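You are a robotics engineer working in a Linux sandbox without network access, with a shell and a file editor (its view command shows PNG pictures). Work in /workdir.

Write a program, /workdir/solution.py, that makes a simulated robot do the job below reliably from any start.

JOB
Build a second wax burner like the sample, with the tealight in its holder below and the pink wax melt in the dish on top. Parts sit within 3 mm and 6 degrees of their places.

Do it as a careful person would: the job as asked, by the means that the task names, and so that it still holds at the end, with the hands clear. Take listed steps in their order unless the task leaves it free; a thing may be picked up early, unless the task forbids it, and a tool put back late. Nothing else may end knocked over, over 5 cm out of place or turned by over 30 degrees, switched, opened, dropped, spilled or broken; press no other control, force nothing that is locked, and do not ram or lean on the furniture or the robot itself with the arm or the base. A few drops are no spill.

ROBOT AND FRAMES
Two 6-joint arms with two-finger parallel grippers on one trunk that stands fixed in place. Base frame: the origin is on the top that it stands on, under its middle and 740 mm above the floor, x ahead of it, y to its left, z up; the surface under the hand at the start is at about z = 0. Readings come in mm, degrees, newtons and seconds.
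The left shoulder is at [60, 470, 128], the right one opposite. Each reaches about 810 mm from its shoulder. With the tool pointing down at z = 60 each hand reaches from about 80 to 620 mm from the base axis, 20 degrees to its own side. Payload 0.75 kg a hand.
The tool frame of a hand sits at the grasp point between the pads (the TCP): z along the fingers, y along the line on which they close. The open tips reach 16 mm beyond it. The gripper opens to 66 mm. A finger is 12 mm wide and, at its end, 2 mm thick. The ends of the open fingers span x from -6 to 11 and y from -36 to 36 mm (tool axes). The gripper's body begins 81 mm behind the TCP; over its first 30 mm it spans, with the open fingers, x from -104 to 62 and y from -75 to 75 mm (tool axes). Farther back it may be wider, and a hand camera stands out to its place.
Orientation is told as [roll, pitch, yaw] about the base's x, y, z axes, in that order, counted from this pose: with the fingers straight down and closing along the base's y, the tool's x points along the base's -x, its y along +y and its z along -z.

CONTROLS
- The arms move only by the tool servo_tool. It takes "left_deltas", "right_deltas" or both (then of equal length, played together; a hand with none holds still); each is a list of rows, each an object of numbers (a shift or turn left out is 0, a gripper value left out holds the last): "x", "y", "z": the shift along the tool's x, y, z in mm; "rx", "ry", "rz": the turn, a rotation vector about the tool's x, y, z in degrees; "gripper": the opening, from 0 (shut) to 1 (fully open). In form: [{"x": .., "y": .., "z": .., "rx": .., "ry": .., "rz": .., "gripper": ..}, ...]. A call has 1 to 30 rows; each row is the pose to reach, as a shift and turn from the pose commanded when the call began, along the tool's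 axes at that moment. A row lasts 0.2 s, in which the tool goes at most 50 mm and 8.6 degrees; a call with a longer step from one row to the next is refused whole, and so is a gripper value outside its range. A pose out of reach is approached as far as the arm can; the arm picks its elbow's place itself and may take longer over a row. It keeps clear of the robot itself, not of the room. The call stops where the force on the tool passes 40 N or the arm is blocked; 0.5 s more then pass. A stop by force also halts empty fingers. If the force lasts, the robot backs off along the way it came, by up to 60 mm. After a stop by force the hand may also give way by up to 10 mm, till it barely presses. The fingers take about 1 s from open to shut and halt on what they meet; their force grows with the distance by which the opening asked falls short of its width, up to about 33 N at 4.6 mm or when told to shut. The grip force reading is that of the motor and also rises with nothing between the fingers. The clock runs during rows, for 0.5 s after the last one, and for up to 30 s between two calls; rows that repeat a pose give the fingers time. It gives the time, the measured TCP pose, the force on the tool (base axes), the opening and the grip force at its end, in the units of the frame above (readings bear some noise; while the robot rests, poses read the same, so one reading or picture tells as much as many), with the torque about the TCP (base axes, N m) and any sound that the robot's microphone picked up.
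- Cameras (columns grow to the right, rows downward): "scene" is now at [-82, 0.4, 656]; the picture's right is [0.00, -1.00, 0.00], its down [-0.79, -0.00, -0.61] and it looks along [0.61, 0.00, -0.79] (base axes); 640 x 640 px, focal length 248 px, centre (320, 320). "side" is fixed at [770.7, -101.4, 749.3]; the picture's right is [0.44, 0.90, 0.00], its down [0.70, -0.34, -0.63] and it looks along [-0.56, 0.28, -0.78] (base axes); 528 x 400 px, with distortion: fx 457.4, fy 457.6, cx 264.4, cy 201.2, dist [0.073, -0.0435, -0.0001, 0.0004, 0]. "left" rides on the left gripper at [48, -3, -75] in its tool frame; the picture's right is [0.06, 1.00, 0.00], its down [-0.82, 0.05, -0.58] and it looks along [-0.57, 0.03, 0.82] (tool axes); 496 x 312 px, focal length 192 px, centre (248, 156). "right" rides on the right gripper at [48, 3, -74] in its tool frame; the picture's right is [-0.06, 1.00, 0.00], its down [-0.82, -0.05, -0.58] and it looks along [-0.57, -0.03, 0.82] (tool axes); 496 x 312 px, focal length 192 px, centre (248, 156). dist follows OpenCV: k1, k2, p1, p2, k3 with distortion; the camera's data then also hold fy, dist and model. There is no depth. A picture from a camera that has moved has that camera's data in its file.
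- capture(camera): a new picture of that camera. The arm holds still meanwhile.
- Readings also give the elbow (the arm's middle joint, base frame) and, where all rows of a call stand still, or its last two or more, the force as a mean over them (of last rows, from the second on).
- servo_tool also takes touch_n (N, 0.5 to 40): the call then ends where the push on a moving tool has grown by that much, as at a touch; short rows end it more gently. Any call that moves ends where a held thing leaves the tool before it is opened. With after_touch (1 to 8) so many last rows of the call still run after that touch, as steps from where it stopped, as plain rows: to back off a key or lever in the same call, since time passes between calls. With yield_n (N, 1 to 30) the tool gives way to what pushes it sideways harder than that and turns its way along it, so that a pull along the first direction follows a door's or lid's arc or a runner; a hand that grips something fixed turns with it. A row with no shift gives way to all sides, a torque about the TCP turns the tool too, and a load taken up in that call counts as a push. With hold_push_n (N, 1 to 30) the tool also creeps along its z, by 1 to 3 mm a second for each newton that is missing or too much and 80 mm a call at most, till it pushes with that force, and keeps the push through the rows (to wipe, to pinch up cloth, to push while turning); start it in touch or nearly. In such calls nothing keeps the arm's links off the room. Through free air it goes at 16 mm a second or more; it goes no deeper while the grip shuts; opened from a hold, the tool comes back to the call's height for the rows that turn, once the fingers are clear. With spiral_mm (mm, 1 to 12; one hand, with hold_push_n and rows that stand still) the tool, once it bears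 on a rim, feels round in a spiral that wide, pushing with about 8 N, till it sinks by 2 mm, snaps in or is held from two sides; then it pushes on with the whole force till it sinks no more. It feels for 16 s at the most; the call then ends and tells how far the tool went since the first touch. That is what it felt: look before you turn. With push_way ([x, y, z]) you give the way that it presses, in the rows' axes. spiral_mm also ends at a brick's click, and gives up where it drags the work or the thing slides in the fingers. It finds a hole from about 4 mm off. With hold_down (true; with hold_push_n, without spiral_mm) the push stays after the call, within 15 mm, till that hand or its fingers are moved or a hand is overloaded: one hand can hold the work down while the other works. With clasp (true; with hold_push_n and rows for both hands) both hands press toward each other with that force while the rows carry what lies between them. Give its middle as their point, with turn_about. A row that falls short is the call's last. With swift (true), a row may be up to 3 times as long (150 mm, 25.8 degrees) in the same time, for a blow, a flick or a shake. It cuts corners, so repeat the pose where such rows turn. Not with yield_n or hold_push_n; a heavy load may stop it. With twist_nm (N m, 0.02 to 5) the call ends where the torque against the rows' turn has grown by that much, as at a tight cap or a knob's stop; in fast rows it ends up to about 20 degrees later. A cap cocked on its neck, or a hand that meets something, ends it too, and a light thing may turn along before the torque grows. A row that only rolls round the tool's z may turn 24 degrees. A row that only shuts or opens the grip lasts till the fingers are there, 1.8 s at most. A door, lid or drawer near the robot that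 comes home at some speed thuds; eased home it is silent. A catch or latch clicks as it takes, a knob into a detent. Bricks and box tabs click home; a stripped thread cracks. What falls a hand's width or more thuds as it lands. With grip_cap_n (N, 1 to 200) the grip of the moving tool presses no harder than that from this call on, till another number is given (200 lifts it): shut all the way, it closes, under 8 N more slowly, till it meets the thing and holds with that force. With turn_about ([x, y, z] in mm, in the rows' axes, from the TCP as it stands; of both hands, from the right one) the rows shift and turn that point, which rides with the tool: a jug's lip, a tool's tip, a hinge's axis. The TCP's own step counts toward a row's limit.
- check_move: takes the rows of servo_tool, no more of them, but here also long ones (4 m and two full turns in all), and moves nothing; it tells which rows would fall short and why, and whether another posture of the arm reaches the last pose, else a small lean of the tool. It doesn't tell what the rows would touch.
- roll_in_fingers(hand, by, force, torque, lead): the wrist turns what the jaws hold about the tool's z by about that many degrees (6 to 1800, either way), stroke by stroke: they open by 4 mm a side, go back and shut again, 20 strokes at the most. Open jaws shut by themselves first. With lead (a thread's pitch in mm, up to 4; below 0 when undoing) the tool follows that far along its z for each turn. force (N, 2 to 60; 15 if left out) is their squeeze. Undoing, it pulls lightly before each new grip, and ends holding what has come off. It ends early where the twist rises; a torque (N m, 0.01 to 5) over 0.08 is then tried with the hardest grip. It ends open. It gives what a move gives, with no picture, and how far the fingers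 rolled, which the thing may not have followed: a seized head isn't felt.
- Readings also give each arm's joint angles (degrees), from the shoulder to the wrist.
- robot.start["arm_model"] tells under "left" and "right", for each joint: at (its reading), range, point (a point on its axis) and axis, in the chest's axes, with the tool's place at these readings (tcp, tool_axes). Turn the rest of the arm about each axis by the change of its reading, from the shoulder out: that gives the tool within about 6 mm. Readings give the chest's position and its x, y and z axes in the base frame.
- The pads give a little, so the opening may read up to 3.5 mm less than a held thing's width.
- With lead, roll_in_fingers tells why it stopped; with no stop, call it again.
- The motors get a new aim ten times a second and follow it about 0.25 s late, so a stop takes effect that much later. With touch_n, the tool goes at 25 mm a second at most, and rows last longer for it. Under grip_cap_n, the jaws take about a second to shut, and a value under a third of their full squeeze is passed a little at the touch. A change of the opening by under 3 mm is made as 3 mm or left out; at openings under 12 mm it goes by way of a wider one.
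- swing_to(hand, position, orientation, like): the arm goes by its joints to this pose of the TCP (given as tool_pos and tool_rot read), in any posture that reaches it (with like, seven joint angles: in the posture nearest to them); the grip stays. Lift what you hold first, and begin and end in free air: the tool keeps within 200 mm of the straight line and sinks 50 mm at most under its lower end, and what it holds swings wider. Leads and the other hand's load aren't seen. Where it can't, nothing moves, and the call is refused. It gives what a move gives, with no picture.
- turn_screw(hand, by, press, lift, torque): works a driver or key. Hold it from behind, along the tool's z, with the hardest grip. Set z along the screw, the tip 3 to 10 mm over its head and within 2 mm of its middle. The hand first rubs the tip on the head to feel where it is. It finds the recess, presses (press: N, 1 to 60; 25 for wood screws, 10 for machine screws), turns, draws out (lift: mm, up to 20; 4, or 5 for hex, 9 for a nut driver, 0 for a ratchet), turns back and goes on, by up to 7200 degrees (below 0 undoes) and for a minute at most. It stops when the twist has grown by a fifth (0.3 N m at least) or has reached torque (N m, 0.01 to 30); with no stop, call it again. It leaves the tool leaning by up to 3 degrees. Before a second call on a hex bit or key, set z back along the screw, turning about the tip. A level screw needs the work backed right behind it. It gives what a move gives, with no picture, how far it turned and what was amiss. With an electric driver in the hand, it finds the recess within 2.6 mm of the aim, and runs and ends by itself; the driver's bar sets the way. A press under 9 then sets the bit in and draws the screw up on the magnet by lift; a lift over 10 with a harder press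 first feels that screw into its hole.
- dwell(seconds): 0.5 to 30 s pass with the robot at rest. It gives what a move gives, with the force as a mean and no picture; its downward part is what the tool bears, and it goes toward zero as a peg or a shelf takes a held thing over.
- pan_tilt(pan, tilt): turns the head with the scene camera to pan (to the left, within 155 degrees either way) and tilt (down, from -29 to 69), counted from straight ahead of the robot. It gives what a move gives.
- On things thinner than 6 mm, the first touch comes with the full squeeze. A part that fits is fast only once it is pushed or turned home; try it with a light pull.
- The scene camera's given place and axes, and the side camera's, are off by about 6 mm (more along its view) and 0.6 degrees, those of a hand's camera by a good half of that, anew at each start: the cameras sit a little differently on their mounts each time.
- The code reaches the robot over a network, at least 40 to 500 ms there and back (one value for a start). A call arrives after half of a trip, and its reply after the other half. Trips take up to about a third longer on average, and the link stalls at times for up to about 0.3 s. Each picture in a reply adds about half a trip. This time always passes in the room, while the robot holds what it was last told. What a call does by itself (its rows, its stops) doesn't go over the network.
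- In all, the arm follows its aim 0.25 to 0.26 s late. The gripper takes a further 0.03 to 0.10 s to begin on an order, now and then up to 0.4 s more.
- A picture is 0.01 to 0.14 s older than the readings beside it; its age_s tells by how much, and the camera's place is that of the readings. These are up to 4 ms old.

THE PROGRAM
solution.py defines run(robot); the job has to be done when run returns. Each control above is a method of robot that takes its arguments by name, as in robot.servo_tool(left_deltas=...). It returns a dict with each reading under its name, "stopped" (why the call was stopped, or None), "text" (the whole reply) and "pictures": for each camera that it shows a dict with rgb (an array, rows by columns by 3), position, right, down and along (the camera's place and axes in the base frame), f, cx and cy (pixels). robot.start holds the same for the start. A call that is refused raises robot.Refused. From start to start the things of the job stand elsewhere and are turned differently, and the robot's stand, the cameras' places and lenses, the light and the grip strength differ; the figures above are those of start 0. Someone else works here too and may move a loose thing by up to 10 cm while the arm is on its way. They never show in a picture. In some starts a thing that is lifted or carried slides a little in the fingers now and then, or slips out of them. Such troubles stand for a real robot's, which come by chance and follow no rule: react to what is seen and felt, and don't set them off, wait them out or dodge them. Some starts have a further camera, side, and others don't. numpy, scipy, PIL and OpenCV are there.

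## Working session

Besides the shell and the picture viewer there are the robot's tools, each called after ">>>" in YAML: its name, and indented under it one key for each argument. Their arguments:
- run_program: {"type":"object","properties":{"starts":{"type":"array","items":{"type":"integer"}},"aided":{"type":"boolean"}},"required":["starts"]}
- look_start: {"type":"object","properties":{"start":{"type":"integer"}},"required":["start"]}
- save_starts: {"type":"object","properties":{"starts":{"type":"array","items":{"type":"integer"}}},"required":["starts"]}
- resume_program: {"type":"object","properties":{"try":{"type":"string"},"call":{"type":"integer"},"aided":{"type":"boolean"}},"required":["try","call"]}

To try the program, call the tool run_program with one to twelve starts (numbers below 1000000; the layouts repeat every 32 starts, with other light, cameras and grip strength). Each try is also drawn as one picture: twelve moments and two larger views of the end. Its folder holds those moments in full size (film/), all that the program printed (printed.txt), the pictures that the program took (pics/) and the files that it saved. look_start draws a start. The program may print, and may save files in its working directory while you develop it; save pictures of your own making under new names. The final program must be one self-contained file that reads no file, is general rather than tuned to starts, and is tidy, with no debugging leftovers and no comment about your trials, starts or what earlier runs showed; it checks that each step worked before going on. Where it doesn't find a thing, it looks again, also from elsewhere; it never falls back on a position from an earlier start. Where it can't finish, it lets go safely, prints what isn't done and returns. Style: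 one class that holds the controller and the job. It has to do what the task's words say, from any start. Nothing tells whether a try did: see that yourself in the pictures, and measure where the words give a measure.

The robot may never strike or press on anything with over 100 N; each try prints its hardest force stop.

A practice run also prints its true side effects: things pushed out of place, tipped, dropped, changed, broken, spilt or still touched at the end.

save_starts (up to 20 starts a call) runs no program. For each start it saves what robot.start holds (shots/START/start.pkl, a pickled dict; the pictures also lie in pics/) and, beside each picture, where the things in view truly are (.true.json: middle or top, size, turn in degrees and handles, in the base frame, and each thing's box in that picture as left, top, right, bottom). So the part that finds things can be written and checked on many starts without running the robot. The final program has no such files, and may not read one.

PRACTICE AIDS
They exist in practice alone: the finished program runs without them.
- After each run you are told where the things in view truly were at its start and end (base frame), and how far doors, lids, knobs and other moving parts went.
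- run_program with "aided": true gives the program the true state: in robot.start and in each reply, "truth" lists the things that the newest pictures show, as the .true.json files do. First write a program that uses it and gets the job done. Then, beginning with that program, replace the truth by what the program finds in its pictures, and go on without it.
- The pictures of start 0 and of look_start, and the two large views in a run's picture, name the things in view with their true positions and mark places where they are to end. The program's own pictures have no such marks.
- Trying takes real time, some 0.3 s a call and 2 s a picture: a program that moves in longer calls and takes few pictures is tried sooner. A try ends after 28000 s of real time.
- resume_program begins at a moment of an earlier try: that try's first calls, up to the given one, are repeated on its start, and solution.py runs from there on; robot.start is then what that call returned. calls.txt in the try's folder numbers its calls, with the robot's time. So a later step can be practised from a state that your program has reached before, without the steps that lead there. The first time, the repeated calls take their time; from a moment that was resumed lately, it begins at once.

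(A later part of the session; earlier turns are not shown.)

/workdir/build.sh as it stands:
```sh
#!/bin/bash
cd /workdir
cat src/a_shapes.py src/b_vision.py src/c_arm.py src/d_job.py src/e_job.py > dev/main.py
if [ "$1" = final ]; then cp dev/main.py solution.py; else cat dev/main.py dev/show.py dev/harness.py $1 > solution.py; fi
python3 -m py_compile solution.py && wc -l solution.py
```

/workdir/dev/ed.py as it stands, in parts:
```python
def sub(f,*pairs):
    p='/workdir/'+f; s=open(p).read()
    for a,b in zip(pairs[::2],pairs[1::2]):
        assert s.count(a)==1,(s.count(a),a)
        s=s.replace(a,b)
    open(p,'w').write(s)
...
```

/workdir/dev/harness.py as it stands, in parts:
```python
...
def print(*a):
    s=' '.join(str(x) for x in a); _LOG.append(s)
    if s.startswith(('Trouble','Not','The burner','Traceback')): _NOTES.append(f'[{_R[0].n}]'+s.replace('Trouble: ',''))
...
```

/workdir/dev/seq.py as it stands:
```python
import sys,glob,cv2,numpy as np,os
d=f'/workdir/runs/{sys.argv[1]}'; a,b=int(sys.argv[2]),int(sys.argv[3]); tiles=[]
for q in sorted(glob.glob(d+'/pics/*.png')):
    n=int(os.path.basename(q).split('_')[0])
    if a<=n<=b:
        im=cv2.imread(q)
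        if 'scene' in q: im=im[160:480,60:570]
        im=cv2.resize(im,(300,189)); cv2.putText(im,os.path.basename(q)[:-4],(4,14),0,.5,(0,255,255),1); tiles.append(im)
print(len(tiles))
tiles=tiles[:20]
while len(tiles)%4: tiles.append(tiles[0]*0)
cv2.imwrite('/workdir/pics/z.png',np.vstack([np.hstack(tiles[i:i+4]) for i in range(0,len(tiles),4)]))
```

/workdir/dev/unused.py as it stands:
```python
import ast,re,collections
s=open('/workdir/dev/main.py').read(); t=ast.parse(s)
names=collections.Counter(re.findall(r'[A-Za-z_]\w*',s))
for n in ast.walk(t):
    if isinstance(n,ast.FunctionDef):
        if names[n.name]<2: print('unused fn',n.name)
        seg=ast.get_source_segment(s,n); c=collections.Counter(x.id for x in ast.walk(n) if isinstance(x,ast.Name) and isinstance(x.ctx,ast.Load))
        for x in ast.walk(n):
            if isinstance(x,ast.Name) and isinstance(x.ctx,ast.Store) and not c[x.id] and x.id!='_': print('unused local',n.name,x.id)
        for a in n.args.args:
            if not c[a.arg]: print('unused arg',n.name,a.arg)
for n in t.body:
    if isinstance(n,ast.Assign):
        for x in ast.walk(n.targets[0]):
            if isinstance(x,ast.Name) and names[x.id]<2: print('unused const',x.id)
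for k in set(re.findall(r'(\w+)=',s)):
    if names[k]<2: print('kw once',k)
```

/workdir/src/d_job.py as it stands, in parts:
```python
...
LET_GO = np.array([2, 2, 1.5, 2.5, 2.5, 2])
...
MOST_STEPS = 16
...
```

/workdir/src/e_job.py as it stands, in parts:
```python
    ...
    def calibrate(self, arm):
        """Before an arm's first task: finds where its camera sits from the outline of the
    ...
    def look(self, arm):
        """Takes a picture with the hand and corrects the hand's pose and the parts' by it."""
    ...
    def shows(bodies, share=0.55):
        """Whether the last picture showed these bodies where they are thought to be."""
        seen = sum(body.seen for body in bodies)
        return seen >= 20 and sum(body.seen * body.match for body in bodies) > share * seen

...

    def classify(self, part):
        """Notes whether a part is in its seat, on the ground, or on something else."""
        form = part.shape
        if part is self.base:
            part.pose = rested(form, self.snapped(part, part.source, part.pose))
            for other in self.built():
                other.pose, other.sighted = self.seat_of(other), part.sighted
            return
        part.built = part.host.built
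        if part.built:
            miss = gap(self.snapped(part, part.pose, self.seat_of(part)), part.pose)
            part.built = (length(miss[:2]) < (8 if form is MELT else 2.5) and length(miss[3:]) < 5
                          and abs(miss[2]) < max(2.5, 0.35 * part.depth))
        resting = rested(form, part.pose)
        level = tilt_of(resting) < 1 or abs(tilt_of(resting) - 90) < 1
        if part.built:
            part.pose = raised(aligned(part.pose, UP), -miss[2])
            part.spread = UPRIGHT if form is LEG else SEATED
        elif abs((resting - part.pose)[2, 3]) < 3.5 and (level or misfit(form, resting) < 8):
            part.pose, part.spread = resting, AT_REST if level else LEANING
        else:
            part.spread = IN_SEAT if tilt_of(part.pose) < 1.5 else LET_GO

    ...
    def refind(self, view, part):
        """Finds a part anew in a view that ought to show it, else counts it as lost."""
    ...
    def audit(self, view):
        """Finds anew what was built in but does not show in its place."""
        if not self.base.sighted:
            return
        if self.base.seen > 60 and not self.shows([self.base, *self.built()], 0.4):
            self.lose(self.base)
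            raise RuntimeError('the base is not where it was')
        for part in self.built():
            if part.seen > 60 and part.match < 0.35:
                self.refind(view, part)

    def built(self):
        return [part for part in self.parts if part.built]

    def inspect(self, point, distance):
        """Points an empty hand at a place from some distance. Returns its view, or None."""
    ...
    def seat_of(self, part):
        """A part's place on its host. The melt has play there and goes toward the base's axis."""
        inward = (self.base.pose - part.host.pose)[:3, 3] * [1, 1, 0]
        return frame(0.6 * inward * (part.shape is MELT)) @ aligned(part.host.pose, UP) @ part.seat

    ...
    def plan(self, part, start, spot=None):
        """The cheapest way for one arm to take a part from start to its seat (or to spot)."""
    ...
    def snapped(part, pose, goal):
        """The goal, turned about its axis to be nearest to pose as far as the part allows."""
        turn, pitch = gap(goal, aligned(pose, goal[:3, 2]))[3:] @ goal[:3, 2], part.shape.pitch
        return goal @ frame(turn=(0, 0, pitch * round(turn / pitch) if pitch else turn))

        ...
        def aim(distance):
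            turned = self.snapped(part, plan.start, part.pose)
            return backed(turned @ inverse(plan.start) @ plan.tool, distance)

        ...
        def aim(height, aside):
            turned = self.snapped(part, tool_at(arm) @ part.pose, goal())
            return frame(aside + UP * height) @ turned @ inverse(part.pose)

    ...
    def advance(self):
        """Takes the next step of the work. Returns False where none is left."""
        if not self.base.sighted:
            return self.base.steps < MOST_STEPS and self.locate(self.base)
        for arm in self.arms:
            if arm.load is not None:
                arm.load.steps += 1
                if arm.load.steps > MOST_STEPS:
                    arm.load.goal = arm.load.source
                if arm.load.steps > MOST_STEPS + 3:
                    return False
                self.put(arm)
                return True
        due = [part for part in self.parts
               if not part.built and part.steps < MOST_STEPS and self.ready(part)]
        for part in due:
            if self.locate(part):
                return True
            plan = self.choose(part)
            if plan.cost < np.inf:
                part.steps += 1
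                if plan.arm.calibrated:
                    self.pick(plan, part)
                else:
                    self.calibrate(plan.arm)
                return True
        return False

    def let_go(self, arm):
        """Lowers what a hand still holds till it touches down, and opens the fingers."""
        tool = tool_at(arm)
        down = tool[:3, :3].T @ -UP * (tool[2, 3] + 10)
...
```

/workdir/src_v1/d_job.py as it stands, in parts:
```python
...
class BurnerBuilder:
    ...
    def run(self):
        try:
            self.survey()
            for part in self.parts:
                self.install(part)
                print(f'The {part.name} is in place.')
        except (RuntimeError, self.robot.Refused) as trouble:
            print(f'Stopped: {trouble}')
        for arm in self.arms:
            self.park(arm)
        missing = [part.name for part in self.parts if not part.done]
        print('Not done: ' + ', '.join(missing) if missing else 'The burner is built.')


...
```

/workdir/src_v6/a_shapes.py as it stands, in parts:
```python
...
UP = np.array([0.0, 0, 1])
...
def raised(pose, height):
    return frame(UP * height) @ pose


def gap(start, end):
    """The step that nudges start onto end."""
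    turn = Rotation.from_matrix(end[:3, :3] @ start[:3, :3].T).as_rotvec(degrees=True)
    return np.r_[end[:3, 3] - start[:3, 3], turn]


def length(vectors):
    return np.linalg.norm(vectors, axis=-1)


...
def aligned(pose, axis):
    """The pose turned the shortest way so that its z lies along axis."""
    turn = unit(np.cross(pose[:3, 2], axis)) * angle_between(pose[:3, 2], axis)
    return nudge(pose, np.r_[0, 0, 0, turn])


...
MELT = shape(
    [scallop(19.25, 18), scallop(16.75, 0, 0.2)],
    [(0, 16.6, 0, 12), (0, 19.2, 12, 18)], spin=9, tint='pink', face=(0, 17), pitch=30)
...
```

View /workdir/pics/z.png

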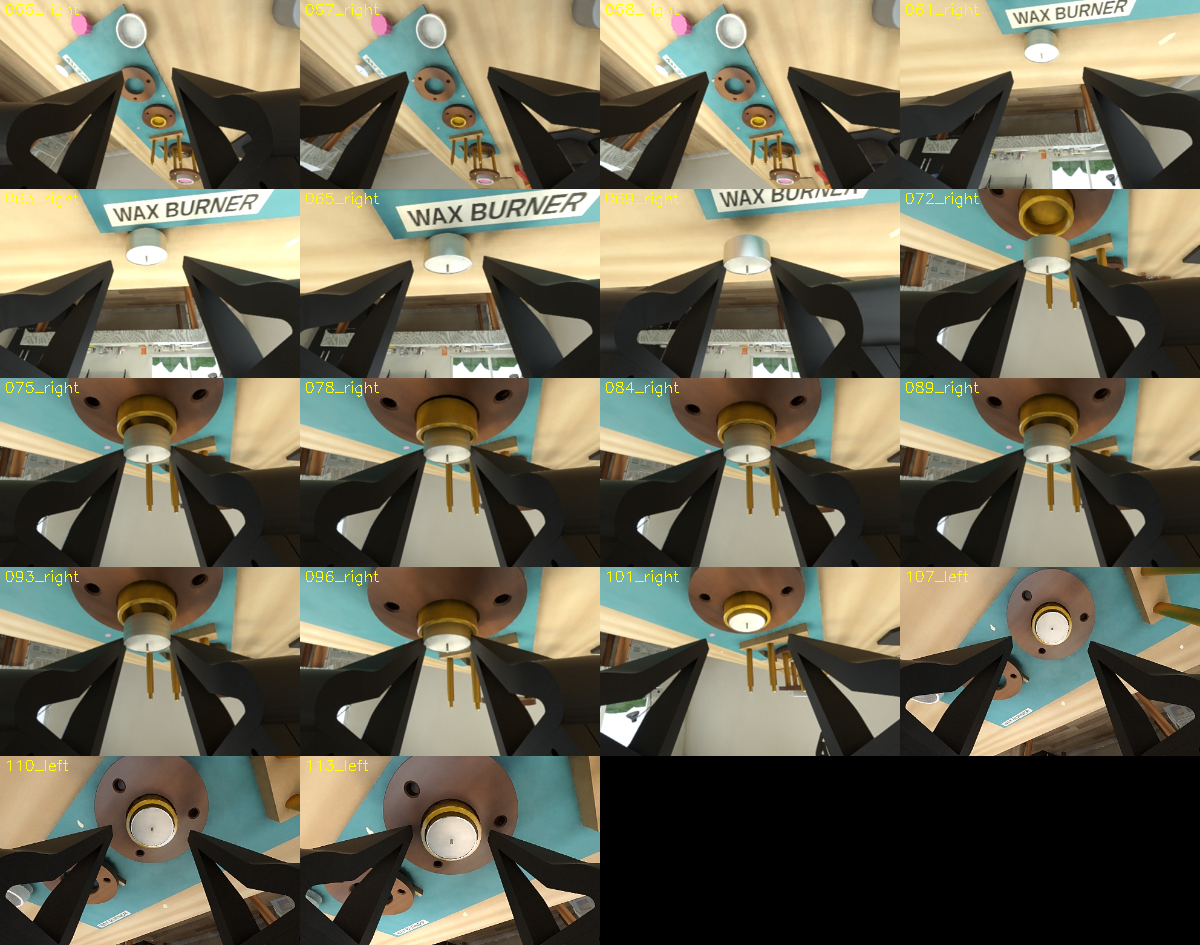

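View /workdir/runs/031_start189/film.png

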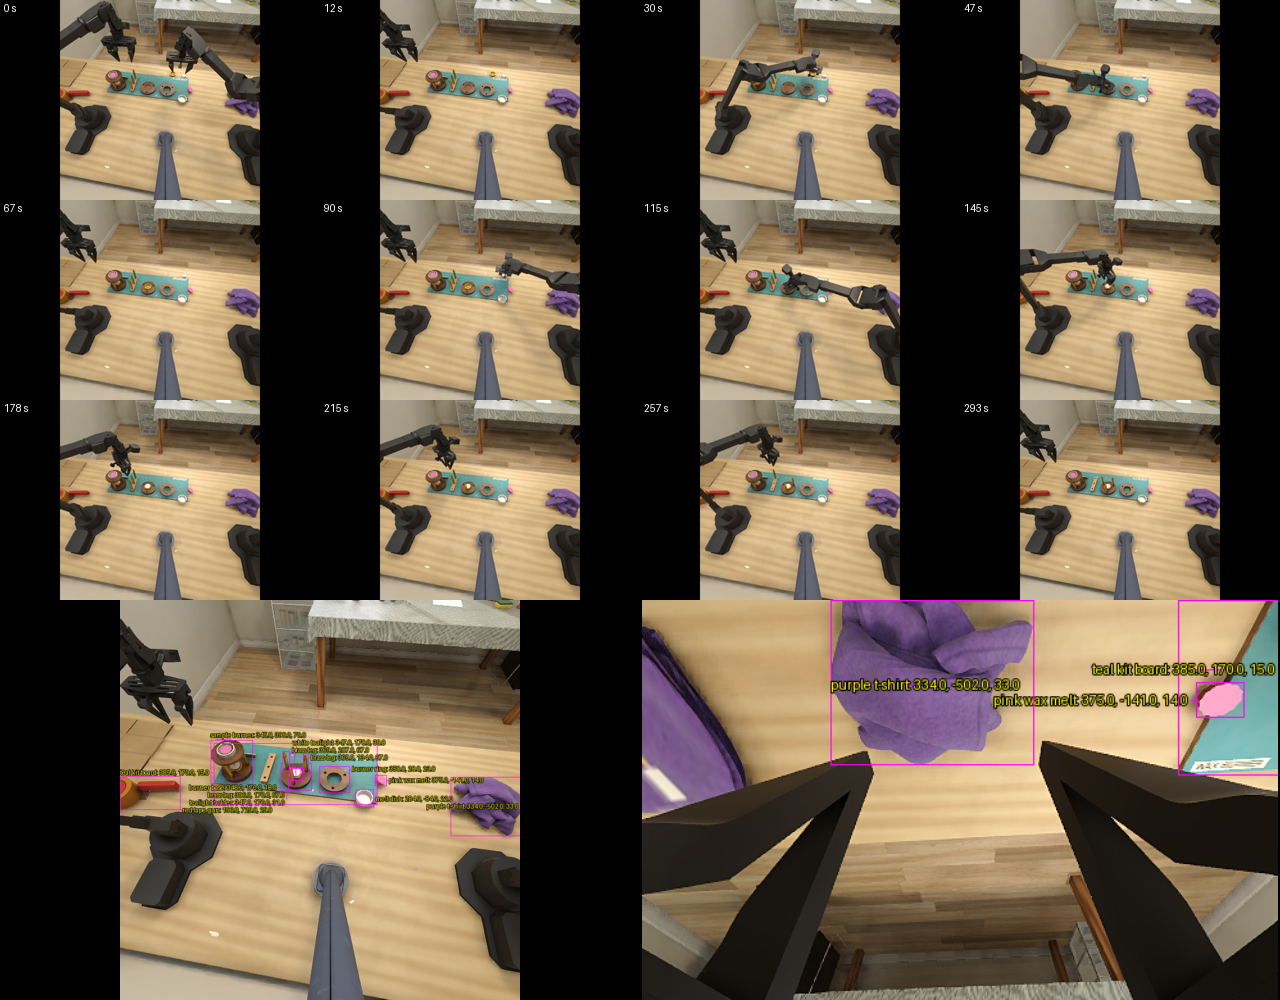

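```bash
cd /workdir && python dev/seq.py 031_start189 113 171; cat dev/harness.py | head -80
```

```text
19

import pickle, time, traceback, sys, builtins
np.set_printoptions(precision=1,suppress=True,linewidth=220)
_LOG=[]; _NOTES=[]
def print(*a):
    s=' '.join(str(x) for x in a); _LOG.append(s)
    if s.startswith(('Trouble','Not','The burner','Traceback')): _NOTES.append(f'[{_R[0].n}]'+s.replace('Trouble: ',''))
_R=[None]
def _p6(T):
    z=T[:3,2]; return f'{T[:3,3]} ax({np.degrees(np.arcsin(np.clip(z[0],-1,1))):.1f},{np.degrees(np.arcsin(np.clip(z[1],-1,1))):.1f}) yaw {np.degrees(np.arctan2(T[1,0],T[0,0])):.1f}'
class _Rob:
    def __init__(s,r): s.r=r; s.start=r.start; s.Refused=r.Refused; s.n=0; s.last=r.start; s.log=[]; s.truth=None; _R[0]=s; s.first=r.start.get('truth')
    def __getattr__(s,k):
        def f(**a):
            try: o=getattr(s.r,k)(**a)
            finally: s.n+=1
            if k!='capture': s.last=o
            else: s.truth=o.get('truth')
            if o.get('stopped') or 'heard' in o.get('text','') or 'sound' in o.get('text',''): print('   !!',s.n,o.get('stopped'),[l for l in o['text'].split('\n') if 'heard' in l or 'sound' in l])
            s.log.append((k,a,{x:y for x,y in o.items() if x!='pictures'}))
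            return o
        return f
_TN={'holder':'tealight holder','tealight':'white tealight','leg':'brass leg','ring':'burner ring','dish':'melt dish','melt':'pink wax melt','base':'burner base'}
class Dev(BurnerBuilder):
    def __init__(s,robot):
        s.dump=[]; s.cur=None; s.K=None; super().__init__(_Rob(robot))
    def tr(s,name,near=None):
        T=s.robot.truth
        if not T: return None
        for t in T:
            if t['name']=='teal kit board': s.K=inverse(frame((*t['centre'][:2],0),(0,0,t['yaw'])))
        if s.K is None: return None
        c=[(carry(s.K,t['centre']),t.get('tilt')) for t in T if t['name']==_TN[name.split()[0]]]
        return min(c,key=lambda x:length(x[0]-near) if near is not None else 0) if c else None
    def picture(s,c):
        s.pic=super().picture(c); return s.pic
    def look(s,arm,*a,**k):
        t0=tool_at(arm); before=[copy(b) for b in s.scenery(arm)[0]]
        v=super().look(arm,*a,**k); B,S=s.scenery(arm)
        who=sys._getframe(1).f_code.co_name
        e=gap(chain(arm,arm.joints)[0],v.tool)
        print(f'  [{s.robot.n}] look {arm.name} {who} tool {v.tool[:3,3]} w {arm.width} corr {gap(t0,v.tool)} err {e} hits {v.hits}/{v.samples}', ' '.join(f'{b.name}:{b.match:.2f}/{b.seen}' for b in B if b.seen>15 and b.name not in('sample','board','rack')))
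        c=s.cur
        if c is not None and c.pose is not None and c.host is not None and c.host.pose is not None and not c.host.held and (not c.held or c is arm.load):
            P=pose_in(v,c); mid=carry(P,(0,0,{'tealight':11.5}.get(c.name,c.shape.height/2))); t=s.tr(c.name,mid); b=s.tr('base')
            print(f'        {c.name}', 'held '+_p6(DOWN@c.pose) if c.held else '', 'at',_p6(P),'seat miss',gap(s.snapped(c,P,s.seat_of(c)),P),'' if t is None else f'TRUE-est {t[0]-mid} tilt {t[1]}'+(f' base {b[0]-carry(s.base.pose,(0,0,9))}' if b else ''))
        im=overlay(v,B,S); cv2.putText(im,f'{s.robot.n} {who}',(4,610),0,.8,(0,255,255),2); cv2.imwrite(f'L{s.robot.n:03d}.jpg',im,[1,85])
        w=copy(v); w.rgb=None; w.tints=None; w.masked=None
        s.dump.append((s.robot.n,arm.name,who,w,t0,[(b.name,b.pose,b.spread,b.held,b.built) for b in before],[(b.name,b.pose,b.spread,b.held,b.built) for b in B]))
        return v
    def search(s,v,p,*a,**k):
        r=super().search(v,p,*a,**k); t=s.tr(p.name,p.pose[:3,3] if r else None)
        print('  search',p.name,r,_p6(p.pose) if r else '',f'{p.match:.2f}/{p.seen}','' if t is None else f'TRUE {t[0]} tilt {t[1]}'); return r
    def survey(s):
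        super().survey(); print('kit',_p6(inverse(s.room)))
    def calibrate(s,arm):
        print('== calibrate',arm.name,s.robot.n); super().calibrate(arm); print('  mount',arm.name,arm.mount[:3,3])
    def choose(s,p):
        t=time.time(); pl=super().choose(p)
        print(f'  plan {p.name}',pl.cost<np.inf and f'{pl.arm.name} cost {pl.cost:.0f} q {solve(pl.arm,pl.tool)} lean {pl.lean}','spot',None if pl.spot is None else pl.spot[:3,3],f'{time.time()-t:.1f}s'); return pl
    def head(s,what,p):
        s.cur=p; print(f'== {p.name} {what}',s.robot.n,s.robot.last['time'])
    def pick(s,plan,p): s.head('pick',p); super().pick(plan,p)
    def put(s,arm): s.head('put',arm.load); super().put(arm)
    def sight(s,p): s.head('sight',p); super().sight(p)
    def find(s,p): s.head('find',p); super().find(p)
    def judge(s,arm,p,*a,**k):
        r=super().judge(arm,p,*a,**k); print('  judged',p.name,'built' if p.built else 'loose'); return r
    def follow(s,arm,path,*a,**k):
        try: super().follow(arm,path,*a,**k)
        finally:
            if VERBOSE: print(f'  [{s.robot.n}] {sys._getframe(1).f_code.co_name}<{sys._getframe(2).f_code.co_name} n={len(path)} miss',gap(tool_at(arm,path[-1]),tool_at(arm)),'F',np.array(s.robot.last[arm.name+'_ft_force']),'w',arm.width)
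    def grip(s,arm,w,*a,**k):
        super().grip(arm,w,*a,**k); print(f'  [{s.robot.n}] grip {w:.0f} -> {arm.width} force',s.robot.last[arm.name+'_grip_force'])
    def advance(s):
        if s.robot.n>MAXCALLS: raise KeyboardInterrupt('too long')
        return super().advance()
VERBOSE=True; MAXCALLS=520
def run(robot):
    d=Dev(robot); t=time.process_time()
```

View /workdir/pics/z.png

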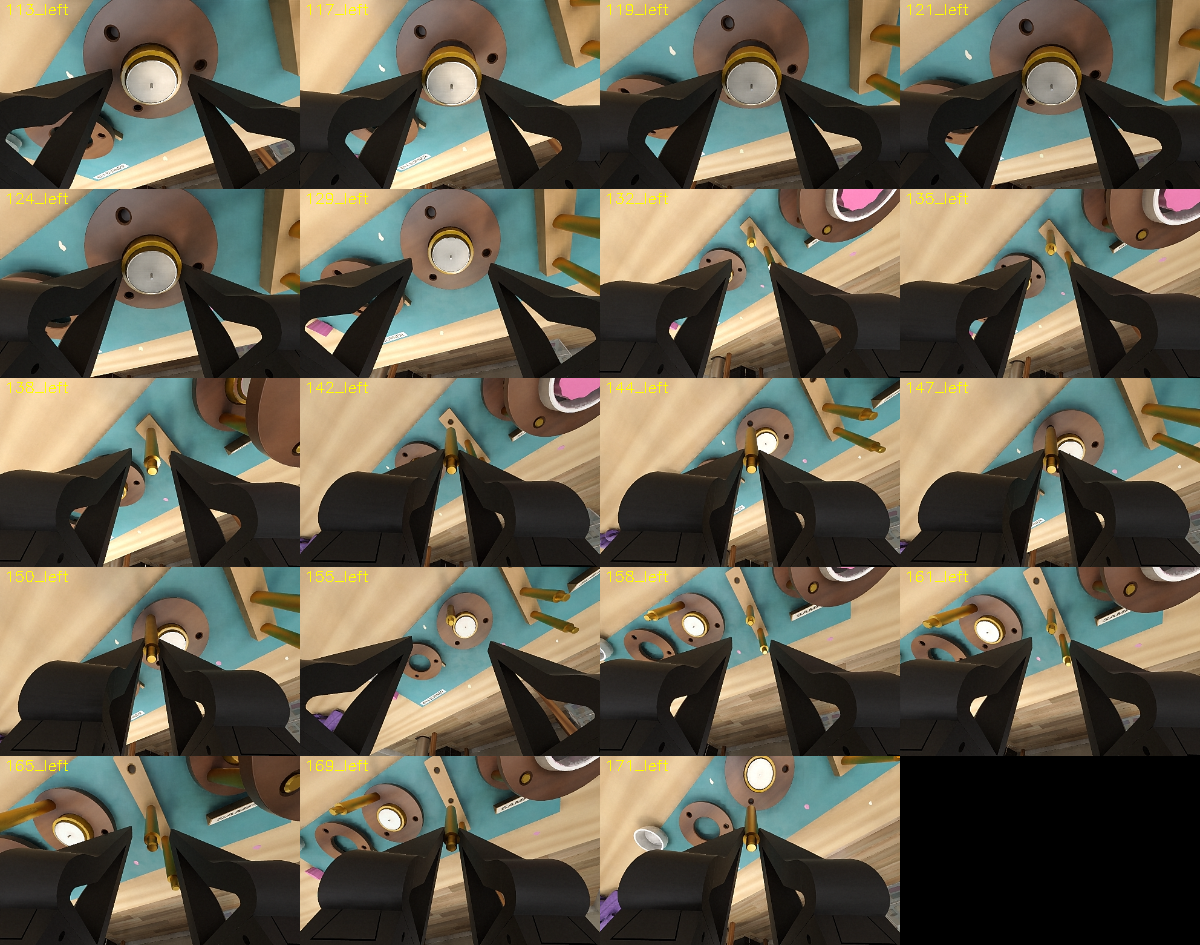

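```bash
cd /workdir && python - <<'E'
import cv2,numpy as np
d='runs/031_start189/pics/'
T=[]
for n in ('049_left','078_right','089_right','096_right','101_right','107_left','113_left','129_left'):
    im=cv2.imread(d+n+'.png')[0:190,140:360]; im=cv2.resize(im,None,fx=1.6,fy=1.6,interpolation=cv2.INTER_CUBIC); cv2.putText(im,n,(4,16),0,.6,(0,255,255),1); T.append(im)
cv2.imwrite('pics/z.png',np.vstack([np.hstack(T[:4]),np.hstack(T[4:])]))
E
```

```text
(no output)
```

View /workdir/pics/z.png

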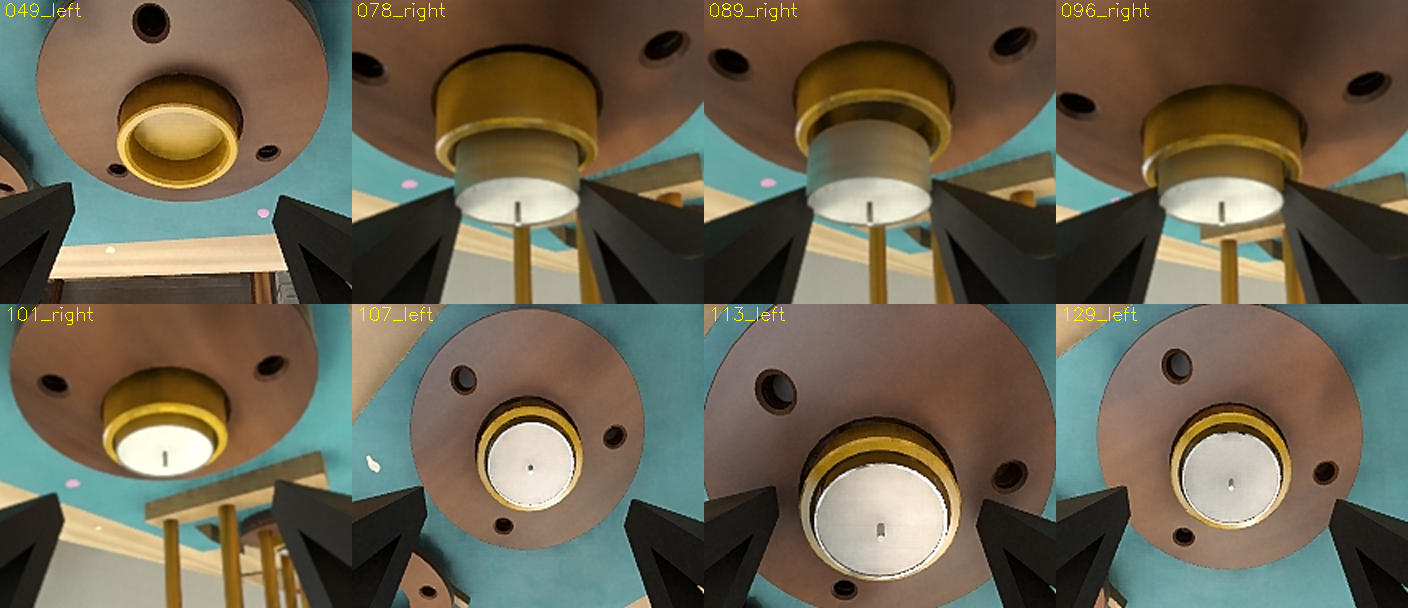

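```bash
cd /workdir && cat dev/ed.py && python - <<'E'
import sys; sys.path.insert(0,'dev')
from ed import sub
sub('src/e_job.py',
'''    def classify(self, part):
''','''    def seated(self, part):
        """Whether a part lies in its seat on a host that is built in."""
        if not part.host.built:
            return False
        miss = gap(self.snapped(part, part.pose, self.seat_of(part)), part.pose)
        return (length(miss[:2]) < (8 if part.shape is MELT else 2.5) and length(miss[3:]) < 5
                and abs(miss[2]) < max(2.5, 0.35 * part.depth))

    def classify(self, part):
''',
'''        part.built = part.host.built
        if part.built:
            miss = gap(self.snapped(part, part.pose, self.seat_of(part)), part.pose)
            part.built = (length(miss[:2]) < (8 if form is MELT else 2.5) and length(miss[3:]) < 5
                          and abs(miss[2]) < max(2.5, 0.35 * part.depth))
''','''        part.built = self.seated(part)
''',
'''            part.pose = raised(aligned(part.pose, UP), -miss[2])
''','''            part.pose = raised(aligned(part.pose, UP), (self.seat_of(part) - part.pose)[2, 3])
''',
'''        """Finds anew what was built in but does not show in its place."""
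''','''        """Finds anew what was built in but does not show in its place, and takes note of what
        has settled into its seat."""
''',
'''        for part in self.built():
            if part.seen > 60 and part.match < 0.35:
                self.refind(view, part)
''','''        for part in self.parts:
            if part.built:
                if part.seen > 60 and part.match < 0.35:
                    self.refind(view, part)
            elif part.sighted and not part.held and self.shows([part], 0.7) and self.seated(part):
                self.classify(part)
''',
'''                    self.refind(view, part)
                moved = gap(plan.tool, aim(0))
                if length(moved[:3]) > 10 or length(moved[3:]) > 10 or part.built:
''','''                    self.refind(view, part)
                elif self.seated(part):
                    self.classify(part)
                moved = gap(plan.tool, aim(0))
                if length(moved[:3]) > 10 or length(moved[3:]) > 10 or part.built:
''',
'''                    self.calibrate(plan.arm)
                return True
        return False
''','''                    self.calibrate(plan.arm)
                return True
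        # What no hand can take may have been seen wrongly, so it gets another look.
        for part in due:
            part.sighted, part.steps = False, part.steps + MOST_STEPS // 4
        return bool(due)
''')
E
grep -n "def gap" -A8 src/a_shapes.py; grep -n "def thing" -A8 src/*.py; sed -n 80,120p dev/harness.py; cat dev/l.sh; ls dev/x*.py; cat dev/x2.py
```

```text
def sub(f,*pairs):
    p='/workdir/'+f; s=open(p).read()
    for a,b in zip(pairs[::2],pairs[1::2]):
        assert s.count(a)==1,(s.count(a),a)
        s=s.replace(a,b)
    open(p,'w').write(s)
def between(f,a,b,new):
    p='/workdir/'+f; s=open(p).read(); assert s.count(a)==1,(s.count(a),a); i=s.index(a); j=s.index(b,i+1) if b else len(s)
    open(p,'w').write(s[:i]+new+s[j:])
48:def gap(start, end):
49-    """The step that nudges start onto end."""
50-    turn = Rotation.from_matrix(end[:3, :3] @ start[:3, :3].T).as_rotvec(degrees=True)
51-    return np.r_[end[:3, 3] - start[:3, 3], turn]
52-
53-
54-def length(vectors):
55-    return np.linalg.norm(vectors, axis=-1)
56-
src/a_shapes.py:214:def thing(name, form, pose, spread=None):
src/a_shapes.py-215-    """Something in the scene. Spread is the doubt about its pose (None: it is fixed).
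src/a_shapes.py-216-    While it is held, its pose is counted from the tool. What is built in moves as one."""
src/a_shapes.py-217-    return Record(name=name, shape=form, pose=pose, spread=spread, held=False, built=False,
src/a_shapes.py-218-                  match=0.0, seen=0, swell=0.0)
src/a_shapes.py-219-
src/a_shapes.py-220-
src/a_shapes.py-221-def outline(form, eye):
src/a_shapes.py-222-    """A shape's edge samples as seen from eye, which is given in the shape's own frame."""
    d=Dev(robot); t=time.process_time()
    try: d.run()
    except BaseException: print(traceback.format_exc())
    print('calls',d.robot.n,'time',d.robot.last['time'],'cpu',round(time.process_time()-t))
    open('log.txt','w').write('\n'.join(_LOG)+'\n')
    pickle.dump((d.dump,d.robot.log,d.room),open('dump.pkl','wb'))
    builtins.print((' | '.join(_NOTES))[-700:],_LOG[-1])
#!/bin/bash
# l.sh run from to [pattern to drop]
d=$(ls -d /workdir/runs/$1 2>/dev/null || ls -d /workdir/runs/$1*|head -1)
awk -v a=$2 -v b=$3 '{ if (match($0,/^ +\[[0-9]+\]/)) {s=substr($0,RSTART,RLENGTH); gsub(/[^0-9]/,"",s); n=s+0} if(n>=a&&n<=b) print }' $d/log.txt | grep -vE "${4:-^zzz}" | sed -E 's/ err \[[^]]*\]//; s/ seat miss \[[^]]*\]//; s/ yaw [-0-9.]+//g; s/ +/ /g; s/\[ /[/g; s/ \]/]/g; s/-0\. /0 /g; s/ 0\. / 0 /g; s/line<//; s/pass_over<//' | cut -c1-${W:-200}
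dev/x1.py
dev/x2.py

_Dev=Dev
class Dev(_Dev):
    def __init__(s,robot):
        super().__init__(robot)
        s.rng=np.random.default_rng(int(abs(sum(robot.start['left_tool_pos']))*10))
        s.victims={'leg %d'%s.rng.integers(1,4):1, s.rng.choice(['tealight','melt','melt','holder','dish','ring']):1}
    def follow(s,arm,path,*a,**k):
        p=arm.load
        if p is not None and s.victims.get(p.name) and sys._getframe(1).f_code.co_name=='pass_over':
            s.victims[p.name]=0
            z0=tool_at(arm)[2,3]; lim=s.rng.uniform(8,45); n=1
            while n<len(path)//2 and length((tool_at(arm,path[n])-tool_at(arm))[:3,3])<lim: n+=1
            super().follow(arm,path[:n],*a,**k)
            print(f'Trouble: INJECT {p.name} at {(tool_at(arm)@p.pose)[:3,3].round()}')
            s.grip(arm,min(OPEN,p.span+7)); s.send(arm,[arm.order]*2)
            w=arm.width; arm.width=0; s.feel_load(arm)
        return super().follow(arm,path,*a,**k)
MAXCALLS=600
```

```bash
cd /workdir && cat > dev/x3.py <<'E'

_Dev=Dev
class Dev(_Dev):
    def __init__(s,robot):
        super().__init__(robot)
        s.rng=np.random.default_rng(int(abs(sum(robot.start['left_tool_pos']))*10))
        s.mode=int(s.rng.integers(0,2)); s.victims={'tealight':1,'dish':1,'melt':1}; s.blind=False
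        print('Trouble: MODE',s.mode)
    def release(s,arm,*a):
        p=arm.load; super().release(arm,*a)
        if s.victims.get(p.name) and p.goal is None:
            s.victims[p.name]=0
            if s.mode==0 or p.name=='tealight':
                p.host.built=False; p.host.spread=LET_GO; print('Trouble: INJECT host of',p.name)
            s.blind=s.mode==1
    def seated(s,p):
        if s.blind and sys._getframe(1).f_code.co_name in('audit','pick'): return False
        return super().seated(p)
    def judge(s,arm,p):
        super().judge(arm,p)
        if s.blind and p.name in('dish','melt') and s.victims[p.name]==0:
            s.victims[p.name]=None; p.built=False; p.spread=LET_GO; print('Trouble: INJECT misjudged',p.name)
    def sight(s,p):
        if s.blind and p.name in s.victims and not s.victims[p.name]: print('Trouble: (second look)',p.name)
        super().sight(p)
MAXCALLS=600
E
./build.sh dev/x3.py
```

```text
1898 solution.py
```

>>> run_program:
  starts: [189,161,163,165]
  aided: true

```text
start 189: the program ran to its end; ended at 501 s after 303 calls; force stops 0; side effects: none; picture: runs/032_start189/film.png
truly, at the start (base frame, mm): burner base middle [347.0, 170.0, 18.0], turned 90.0 degrees; brass leg middle [420.0, 282.0, 65.0], turned 90.0 degrees; brass leg middle [370.0, 282.0, 65.0], turned 90.0 degrees; brass leg middle [320.0, 282.0, 65.0], turned 90.0 degrees; tealight holder middle [521.0, -1.0, 9.0], turned -88.0 degrees; white tealight middle [508.0, -92.0, 16.0], turned -104.0 degrees; burner ring middle [350.0, 28.0, 23.0], turned 90.0 degrees; melt dish middle [284.0, -84.0, 22.0], turned 160.0 degrees; pink wax melt middle [375.0, -141.0, 14.0], turned -133.0 degrees; sample burner middle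 [345.0, 398.0, 70.0], turned 90.0 degrees; teal kit board middle [385.0, 170.0, 15.0], turned 90.0 degrees
truly, at the end (base frame, mm): burner base middle [347.0, 171.0, 18.0], turned 90.0 degrees; brass leg middle [368.0, 207.0, 67.0], turned 59.0 degrees; brass leg middle [368.0, 135.0, 67.0], turned 74.0 degrees; brass leg middle [305.0, 171.0, 67.0], turned 76.0 degrees; tealight holder middle [347.0, 171.0, 31.0], turned -15.0 degrees; white tealight middle [346.0, 171.0, 38.0], turned 32.0 degrees; burner ring middle [346.0, 171.0, 112.0], turned 90.0 degrees; melt dish middle [346.0, 171.0, 118.0], turned 131.0 degrees; pink wax melt middle [347.0, 172.0, 118.0], turned -60.0 degrees; sample burner middle [345.0, 398.0, 70.0], turned 90.0 degrees; purple t-shirt middle [334.0, -502.0, 33.0], its own corners (two of the hem, then the upper outer ends) [[361.0, -458.0, 35.0], [370.0, -481.0, 1.0], [328.0, -542.0, 1.0], [310.0, -385.0, 11.0]], the middle of its top edge [272.0, -495.0, 2.0], 18% lying open; red tape gun middle [196.0, 729.0, 29.0], turned 100.0 degrees; teal kit board middle [385.0, 170.0, 15.0], turned 90.0 degrees
[0]MODE 1 | [82]INJECT host of tealight | [179](second look) tealight | [232]INJECT misjudged dish | [300]INJECT misjudged melt | [300](second look) melt | [303]The burner is built. calls 303 time 501.3 cpu 76

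start 161: the program ran to its end; ended at 478 s after 259 calls; force stops 0; side effects: none; picture: runs/032_start161/film.png
truly, at the start (base frame, mm): burner base middle [365.0, 172.0, 18.0], turned 81.0 degrees; brass leg middle [455.0, 270.0, 65.0], turned 81.0 degrees; brass leg middle [406.0, 278.0, 65.0], turned 81.0 degrees; brass leg middle [356.0, 287.0, 65.0], turned 81.0 degrees; tealight holder middle [454.0, 98.0, 18.0], turned 81.0 degrees; white tealight middle [451.0, -109.0, 21.0], turned -117.0 degrees; burner ring middle [345.0, 31.0, 23.0], turned 81.0 degrees; melt dish middle [270.0, -105.0, 22.0], turned -86.0 degrees; pink wax melt middle [388.0, -103.0, 18.0], turned -123.0 degrees; sample burner middle [399.0, 397.0, 70.0], turned 81.0 degrees; teal kit board middle [402.0, 166.0, 15.0], turned 81.0 degrees
truly, at the end (base frame, mm): burner base middle [365.0, 171.0, 18.0], turned 81.0 degrees; brass leg middle [392.0, 204.0, 67.0], turned 95.0 degrees; brass leg middle [380.0, 132.0, 67.0], turned 66.0 degrees; brass leg middle [324.0, 178.0, 67.0], turned 66.0 degrees; tealight holder middle [366.0, 171.0, 31.0], turned 81.0 degrees; white tealight middle [366.0, 171.0, 38.0], turned -25.0 degrees; burner ring middle [366.0, 171.0, 112.0], turned 81.0 degrees; melt dish middle [366.0, 171.0, 118.0], turned -55.0 degrees; pink wax melt middle [365.0, 171.0, 118.0], turned -69.0 degrees; purple t-shirt middle [334.0, -502.0, 33.0], its own corners (two of the hem, then the upper outer ends) [[361.0, -458.0, 35.0], [370.0, -481.0, 1.0], [328.0, -542.0, 1.0], [310.0, -385.0, 11.0]], the middle of its top edge [272.0, -495.0, 2.0], 18% lying open; sample burner middle [400.0, 397.0, 70.0], turned 81.0 degrees; red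 tape gun middle [196.0, 729.0, 29.0], turned 100.0 degrees; teal kit board middle [402.0, 165.0, 15.0], turned 81.0 degrees
[0]MODE 0 | [65]the tealight slipped out of the fingers | [88]INJECT host of tealight | [205]INJECT host of dish | [257]INJECT host of melt | [259]The burner is built. calls 259 time 477.8 cpu 43

start 163: the program ran to its end; ended at 427 s after 236 calls; force stops 0; side effects: none; picture: runs/032_start163/film.png
truly, at the start (base frame, mm): burner base middle [348.0, 211.0, 18.0], turned 85.0 degrees; brass leg middle [432.0, 316.0, 65.0], turned 85.0 degrees; brass leg middle [382.0, 321.0, 65.0], turned 85.0 degrees; brass leg middle [332.0, 325.0, 65.0], turned 85.0 degrees; tealight holder middle [443.0, 144.0, 18.0], turned 85.0 degrees; white tealight middle [448.0, -94.0, 21.0], turned 57.0 degrees; burner ring middle [338.0, 70.0, 23.0], turned 85.0 degrees; melt dish middle [286.0, -65.0, 22.0], turned 119.0 degrees; pink wax melt middle [481.0, 34.0, 16.0], turned -135.0 degrees; teal kit board middle [386.0, 208.0, 15.0], turned 85.0 degrees; sample burner middle [368.0, 439.0, 70.0], turned 85.0 degrees
truly, at the end (base frame, mm): burner base middle [349.0, 211.0, 18.0], turned 85.0 degrees; brass leg middle [373.0, 245.0, 67.0], turned 99.0 degrees; brass leg middle [366.0, 173.0, 67.0], turned 70.0 degrees; brass leg middle [307.0, 215.0, 67.0], turned 54.0 degrees; tealight holder middle [349.0, 211.0, 31.0], turned 85.0 degrees; white tealight middle [348.0, 211.0, 38.0], turned 83.0 degrees; burner ring middle [349.0, 211.0, 112.0], turned 85.0 degrees; melt dish middle [349.0, 212.0, 118.0], turned 179.0 degrees; pink wax melt middle [348.0, 212.0, 118.0], turned 84.0 degrees; sample burner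 middle [368.0, 439.0, 70.0], turned 85.0 degrees; purple t-shirt middle [334.0, -502.0, 33.0], its own corners (two of the hem, then the upper outer ends) [[361.0, -458.0, 35.0], [370.0, -481.0, 1.0], [328.0, -542.0, 1.0], [310.0, -385.0, 11.0]], the middle of its top edge [272.0, -495.0, 2.0], 18% lying open; teal kit board middle [386.0, 208.0, 15.0], turned 85.0 degrees; red tape gun middle [196.0, 729.0, 29.0], turned 100.0 degrees
[0]MODE 0 | [64]INJECT host of tealight | [176]INJECT host of dish | [234]INJECT host of melt | [236]The burner is built. calls 236 time 427.4 cpu 41

start 165: the program ran to its end; ended at 624 s after 358 calls; force stops 0; side effects: none; picture: runs/032_start165/film.png
truly, at the start (base frame, mm): burner base middle [359.0, 241.0, 18.0], turned 84.0 degrees; brass leg middle [444.0, 344.0, 65.0], turned 84.0 degrees; brass leg middle [394.0, 350.0, 65.0], turned 84.0 degrees; brass leg middle [345.0, 355.0, 65.0], turned 84.0 degrees; tealight holder middle [453.0, 173.0, 18.0], turned 84.0 degrees; white tealight middle [420.0, -84.0, 16.0], turned -126.0 degrees; burner ring middle [347.0, 100.0, 23.0], turned 84.0 degrees; melt dish middle [256.0, 4.0, 20.0], turned 78.0 degrees; pink wax melt middle [492.0, 44.0, 15.0], turned -177.0 degrees; purple t-shirt middle [335.0, -502.0, 33.0], its own corners (two of the hem, then the upper outer ends) [[361.0, -458.0, 35.0], [370.0, -481.0, 1.0], [328.0, -542.0, 1.0], [310.0, -385.0, 11.0]], the middle of its top edge [272.0, -495.0, 2.0], 18% lying open; sample burner middle [382.0, 468.0, 70.0], turned 84.0 degrees; teal kit board middle [397.0, 237.0, 15.0], turned 84.0 degrees
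truly, at the end (base frame, mm): burner base middle [359.0, 242.0, 18.0], turned 84.0 degrees; brass leg middle [384.0, 276.0, 67.0], turned 99.0 degrees; brass leg middle [376.0, 204.0, 67.0], turned 69.0 degrees; brass leg middle [317.0, 247.0, 67.0], turned 70.0 degrees; tealight holder middle [359.0, 242.0, 31.0], turned 83.0 degrees; white tealight middle [358.0, 241.0, 38.0], turned -82.0 degrees; burner ring middle [359.0, 242.0, 112.0], turned 84.0 degrees; melt dish middle [359.0, 242.0, 118.0], turned 126.0 degrees; pink wax melt middle [359.0, 241.0, 118.0], turned 174.0 degrees; sample burner middle [382.0, 468.0, 70.0], turned 84.0 degrees; purple t-shirt middle [335.0, -502.0, 33.0], its own corners (two of the hem, then the upper outer ends) [[361.0, -458.0, 35.0], [370.0, -481.0, 1.0], [328.0, -542.0, 1.0], [310.0, -385.0, 11.0]], the middle of its top edge [272.0, -495.0, 2.0], 18% lying open; teal kit board middle [397.0, 237.0, 15.0], turned 84.0 degrees; red tape gun middle [196.0, 729.0, 29.0], turned 100.0 degrees
[0]MODE 1 | [98]INJECT host of tealight | [266]INJECT misjudged dish | [307]the melt slipped out of the fingers | [327]the melt slipped out of the fingers | [355]INJECT misjudged melt | [355](second look) melt | [358]The burner is built. calls 358 time 623.6 cpu 76
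```

```bash
cd /workdir && ./build.sh final && rm -rf src_v7 && cp -r src src_v7 && cp solution.py dev/final_v7.py && md5sum solution.py && awk 'length>100' solution.py | wc -l && python dev/unused.py; grep -nE "open\(|pickle|truth|imwrite|start ?[0-9]" solution.py
```

```text
1776 solution.py
cb9448cf3a20c3aa02c3aadd3c5a841d  solution.py
0
unused fn __init__
kw once borderValue
kw once grip_cap_n
kw once touch_n
kw once rcond
kw once indexing
```

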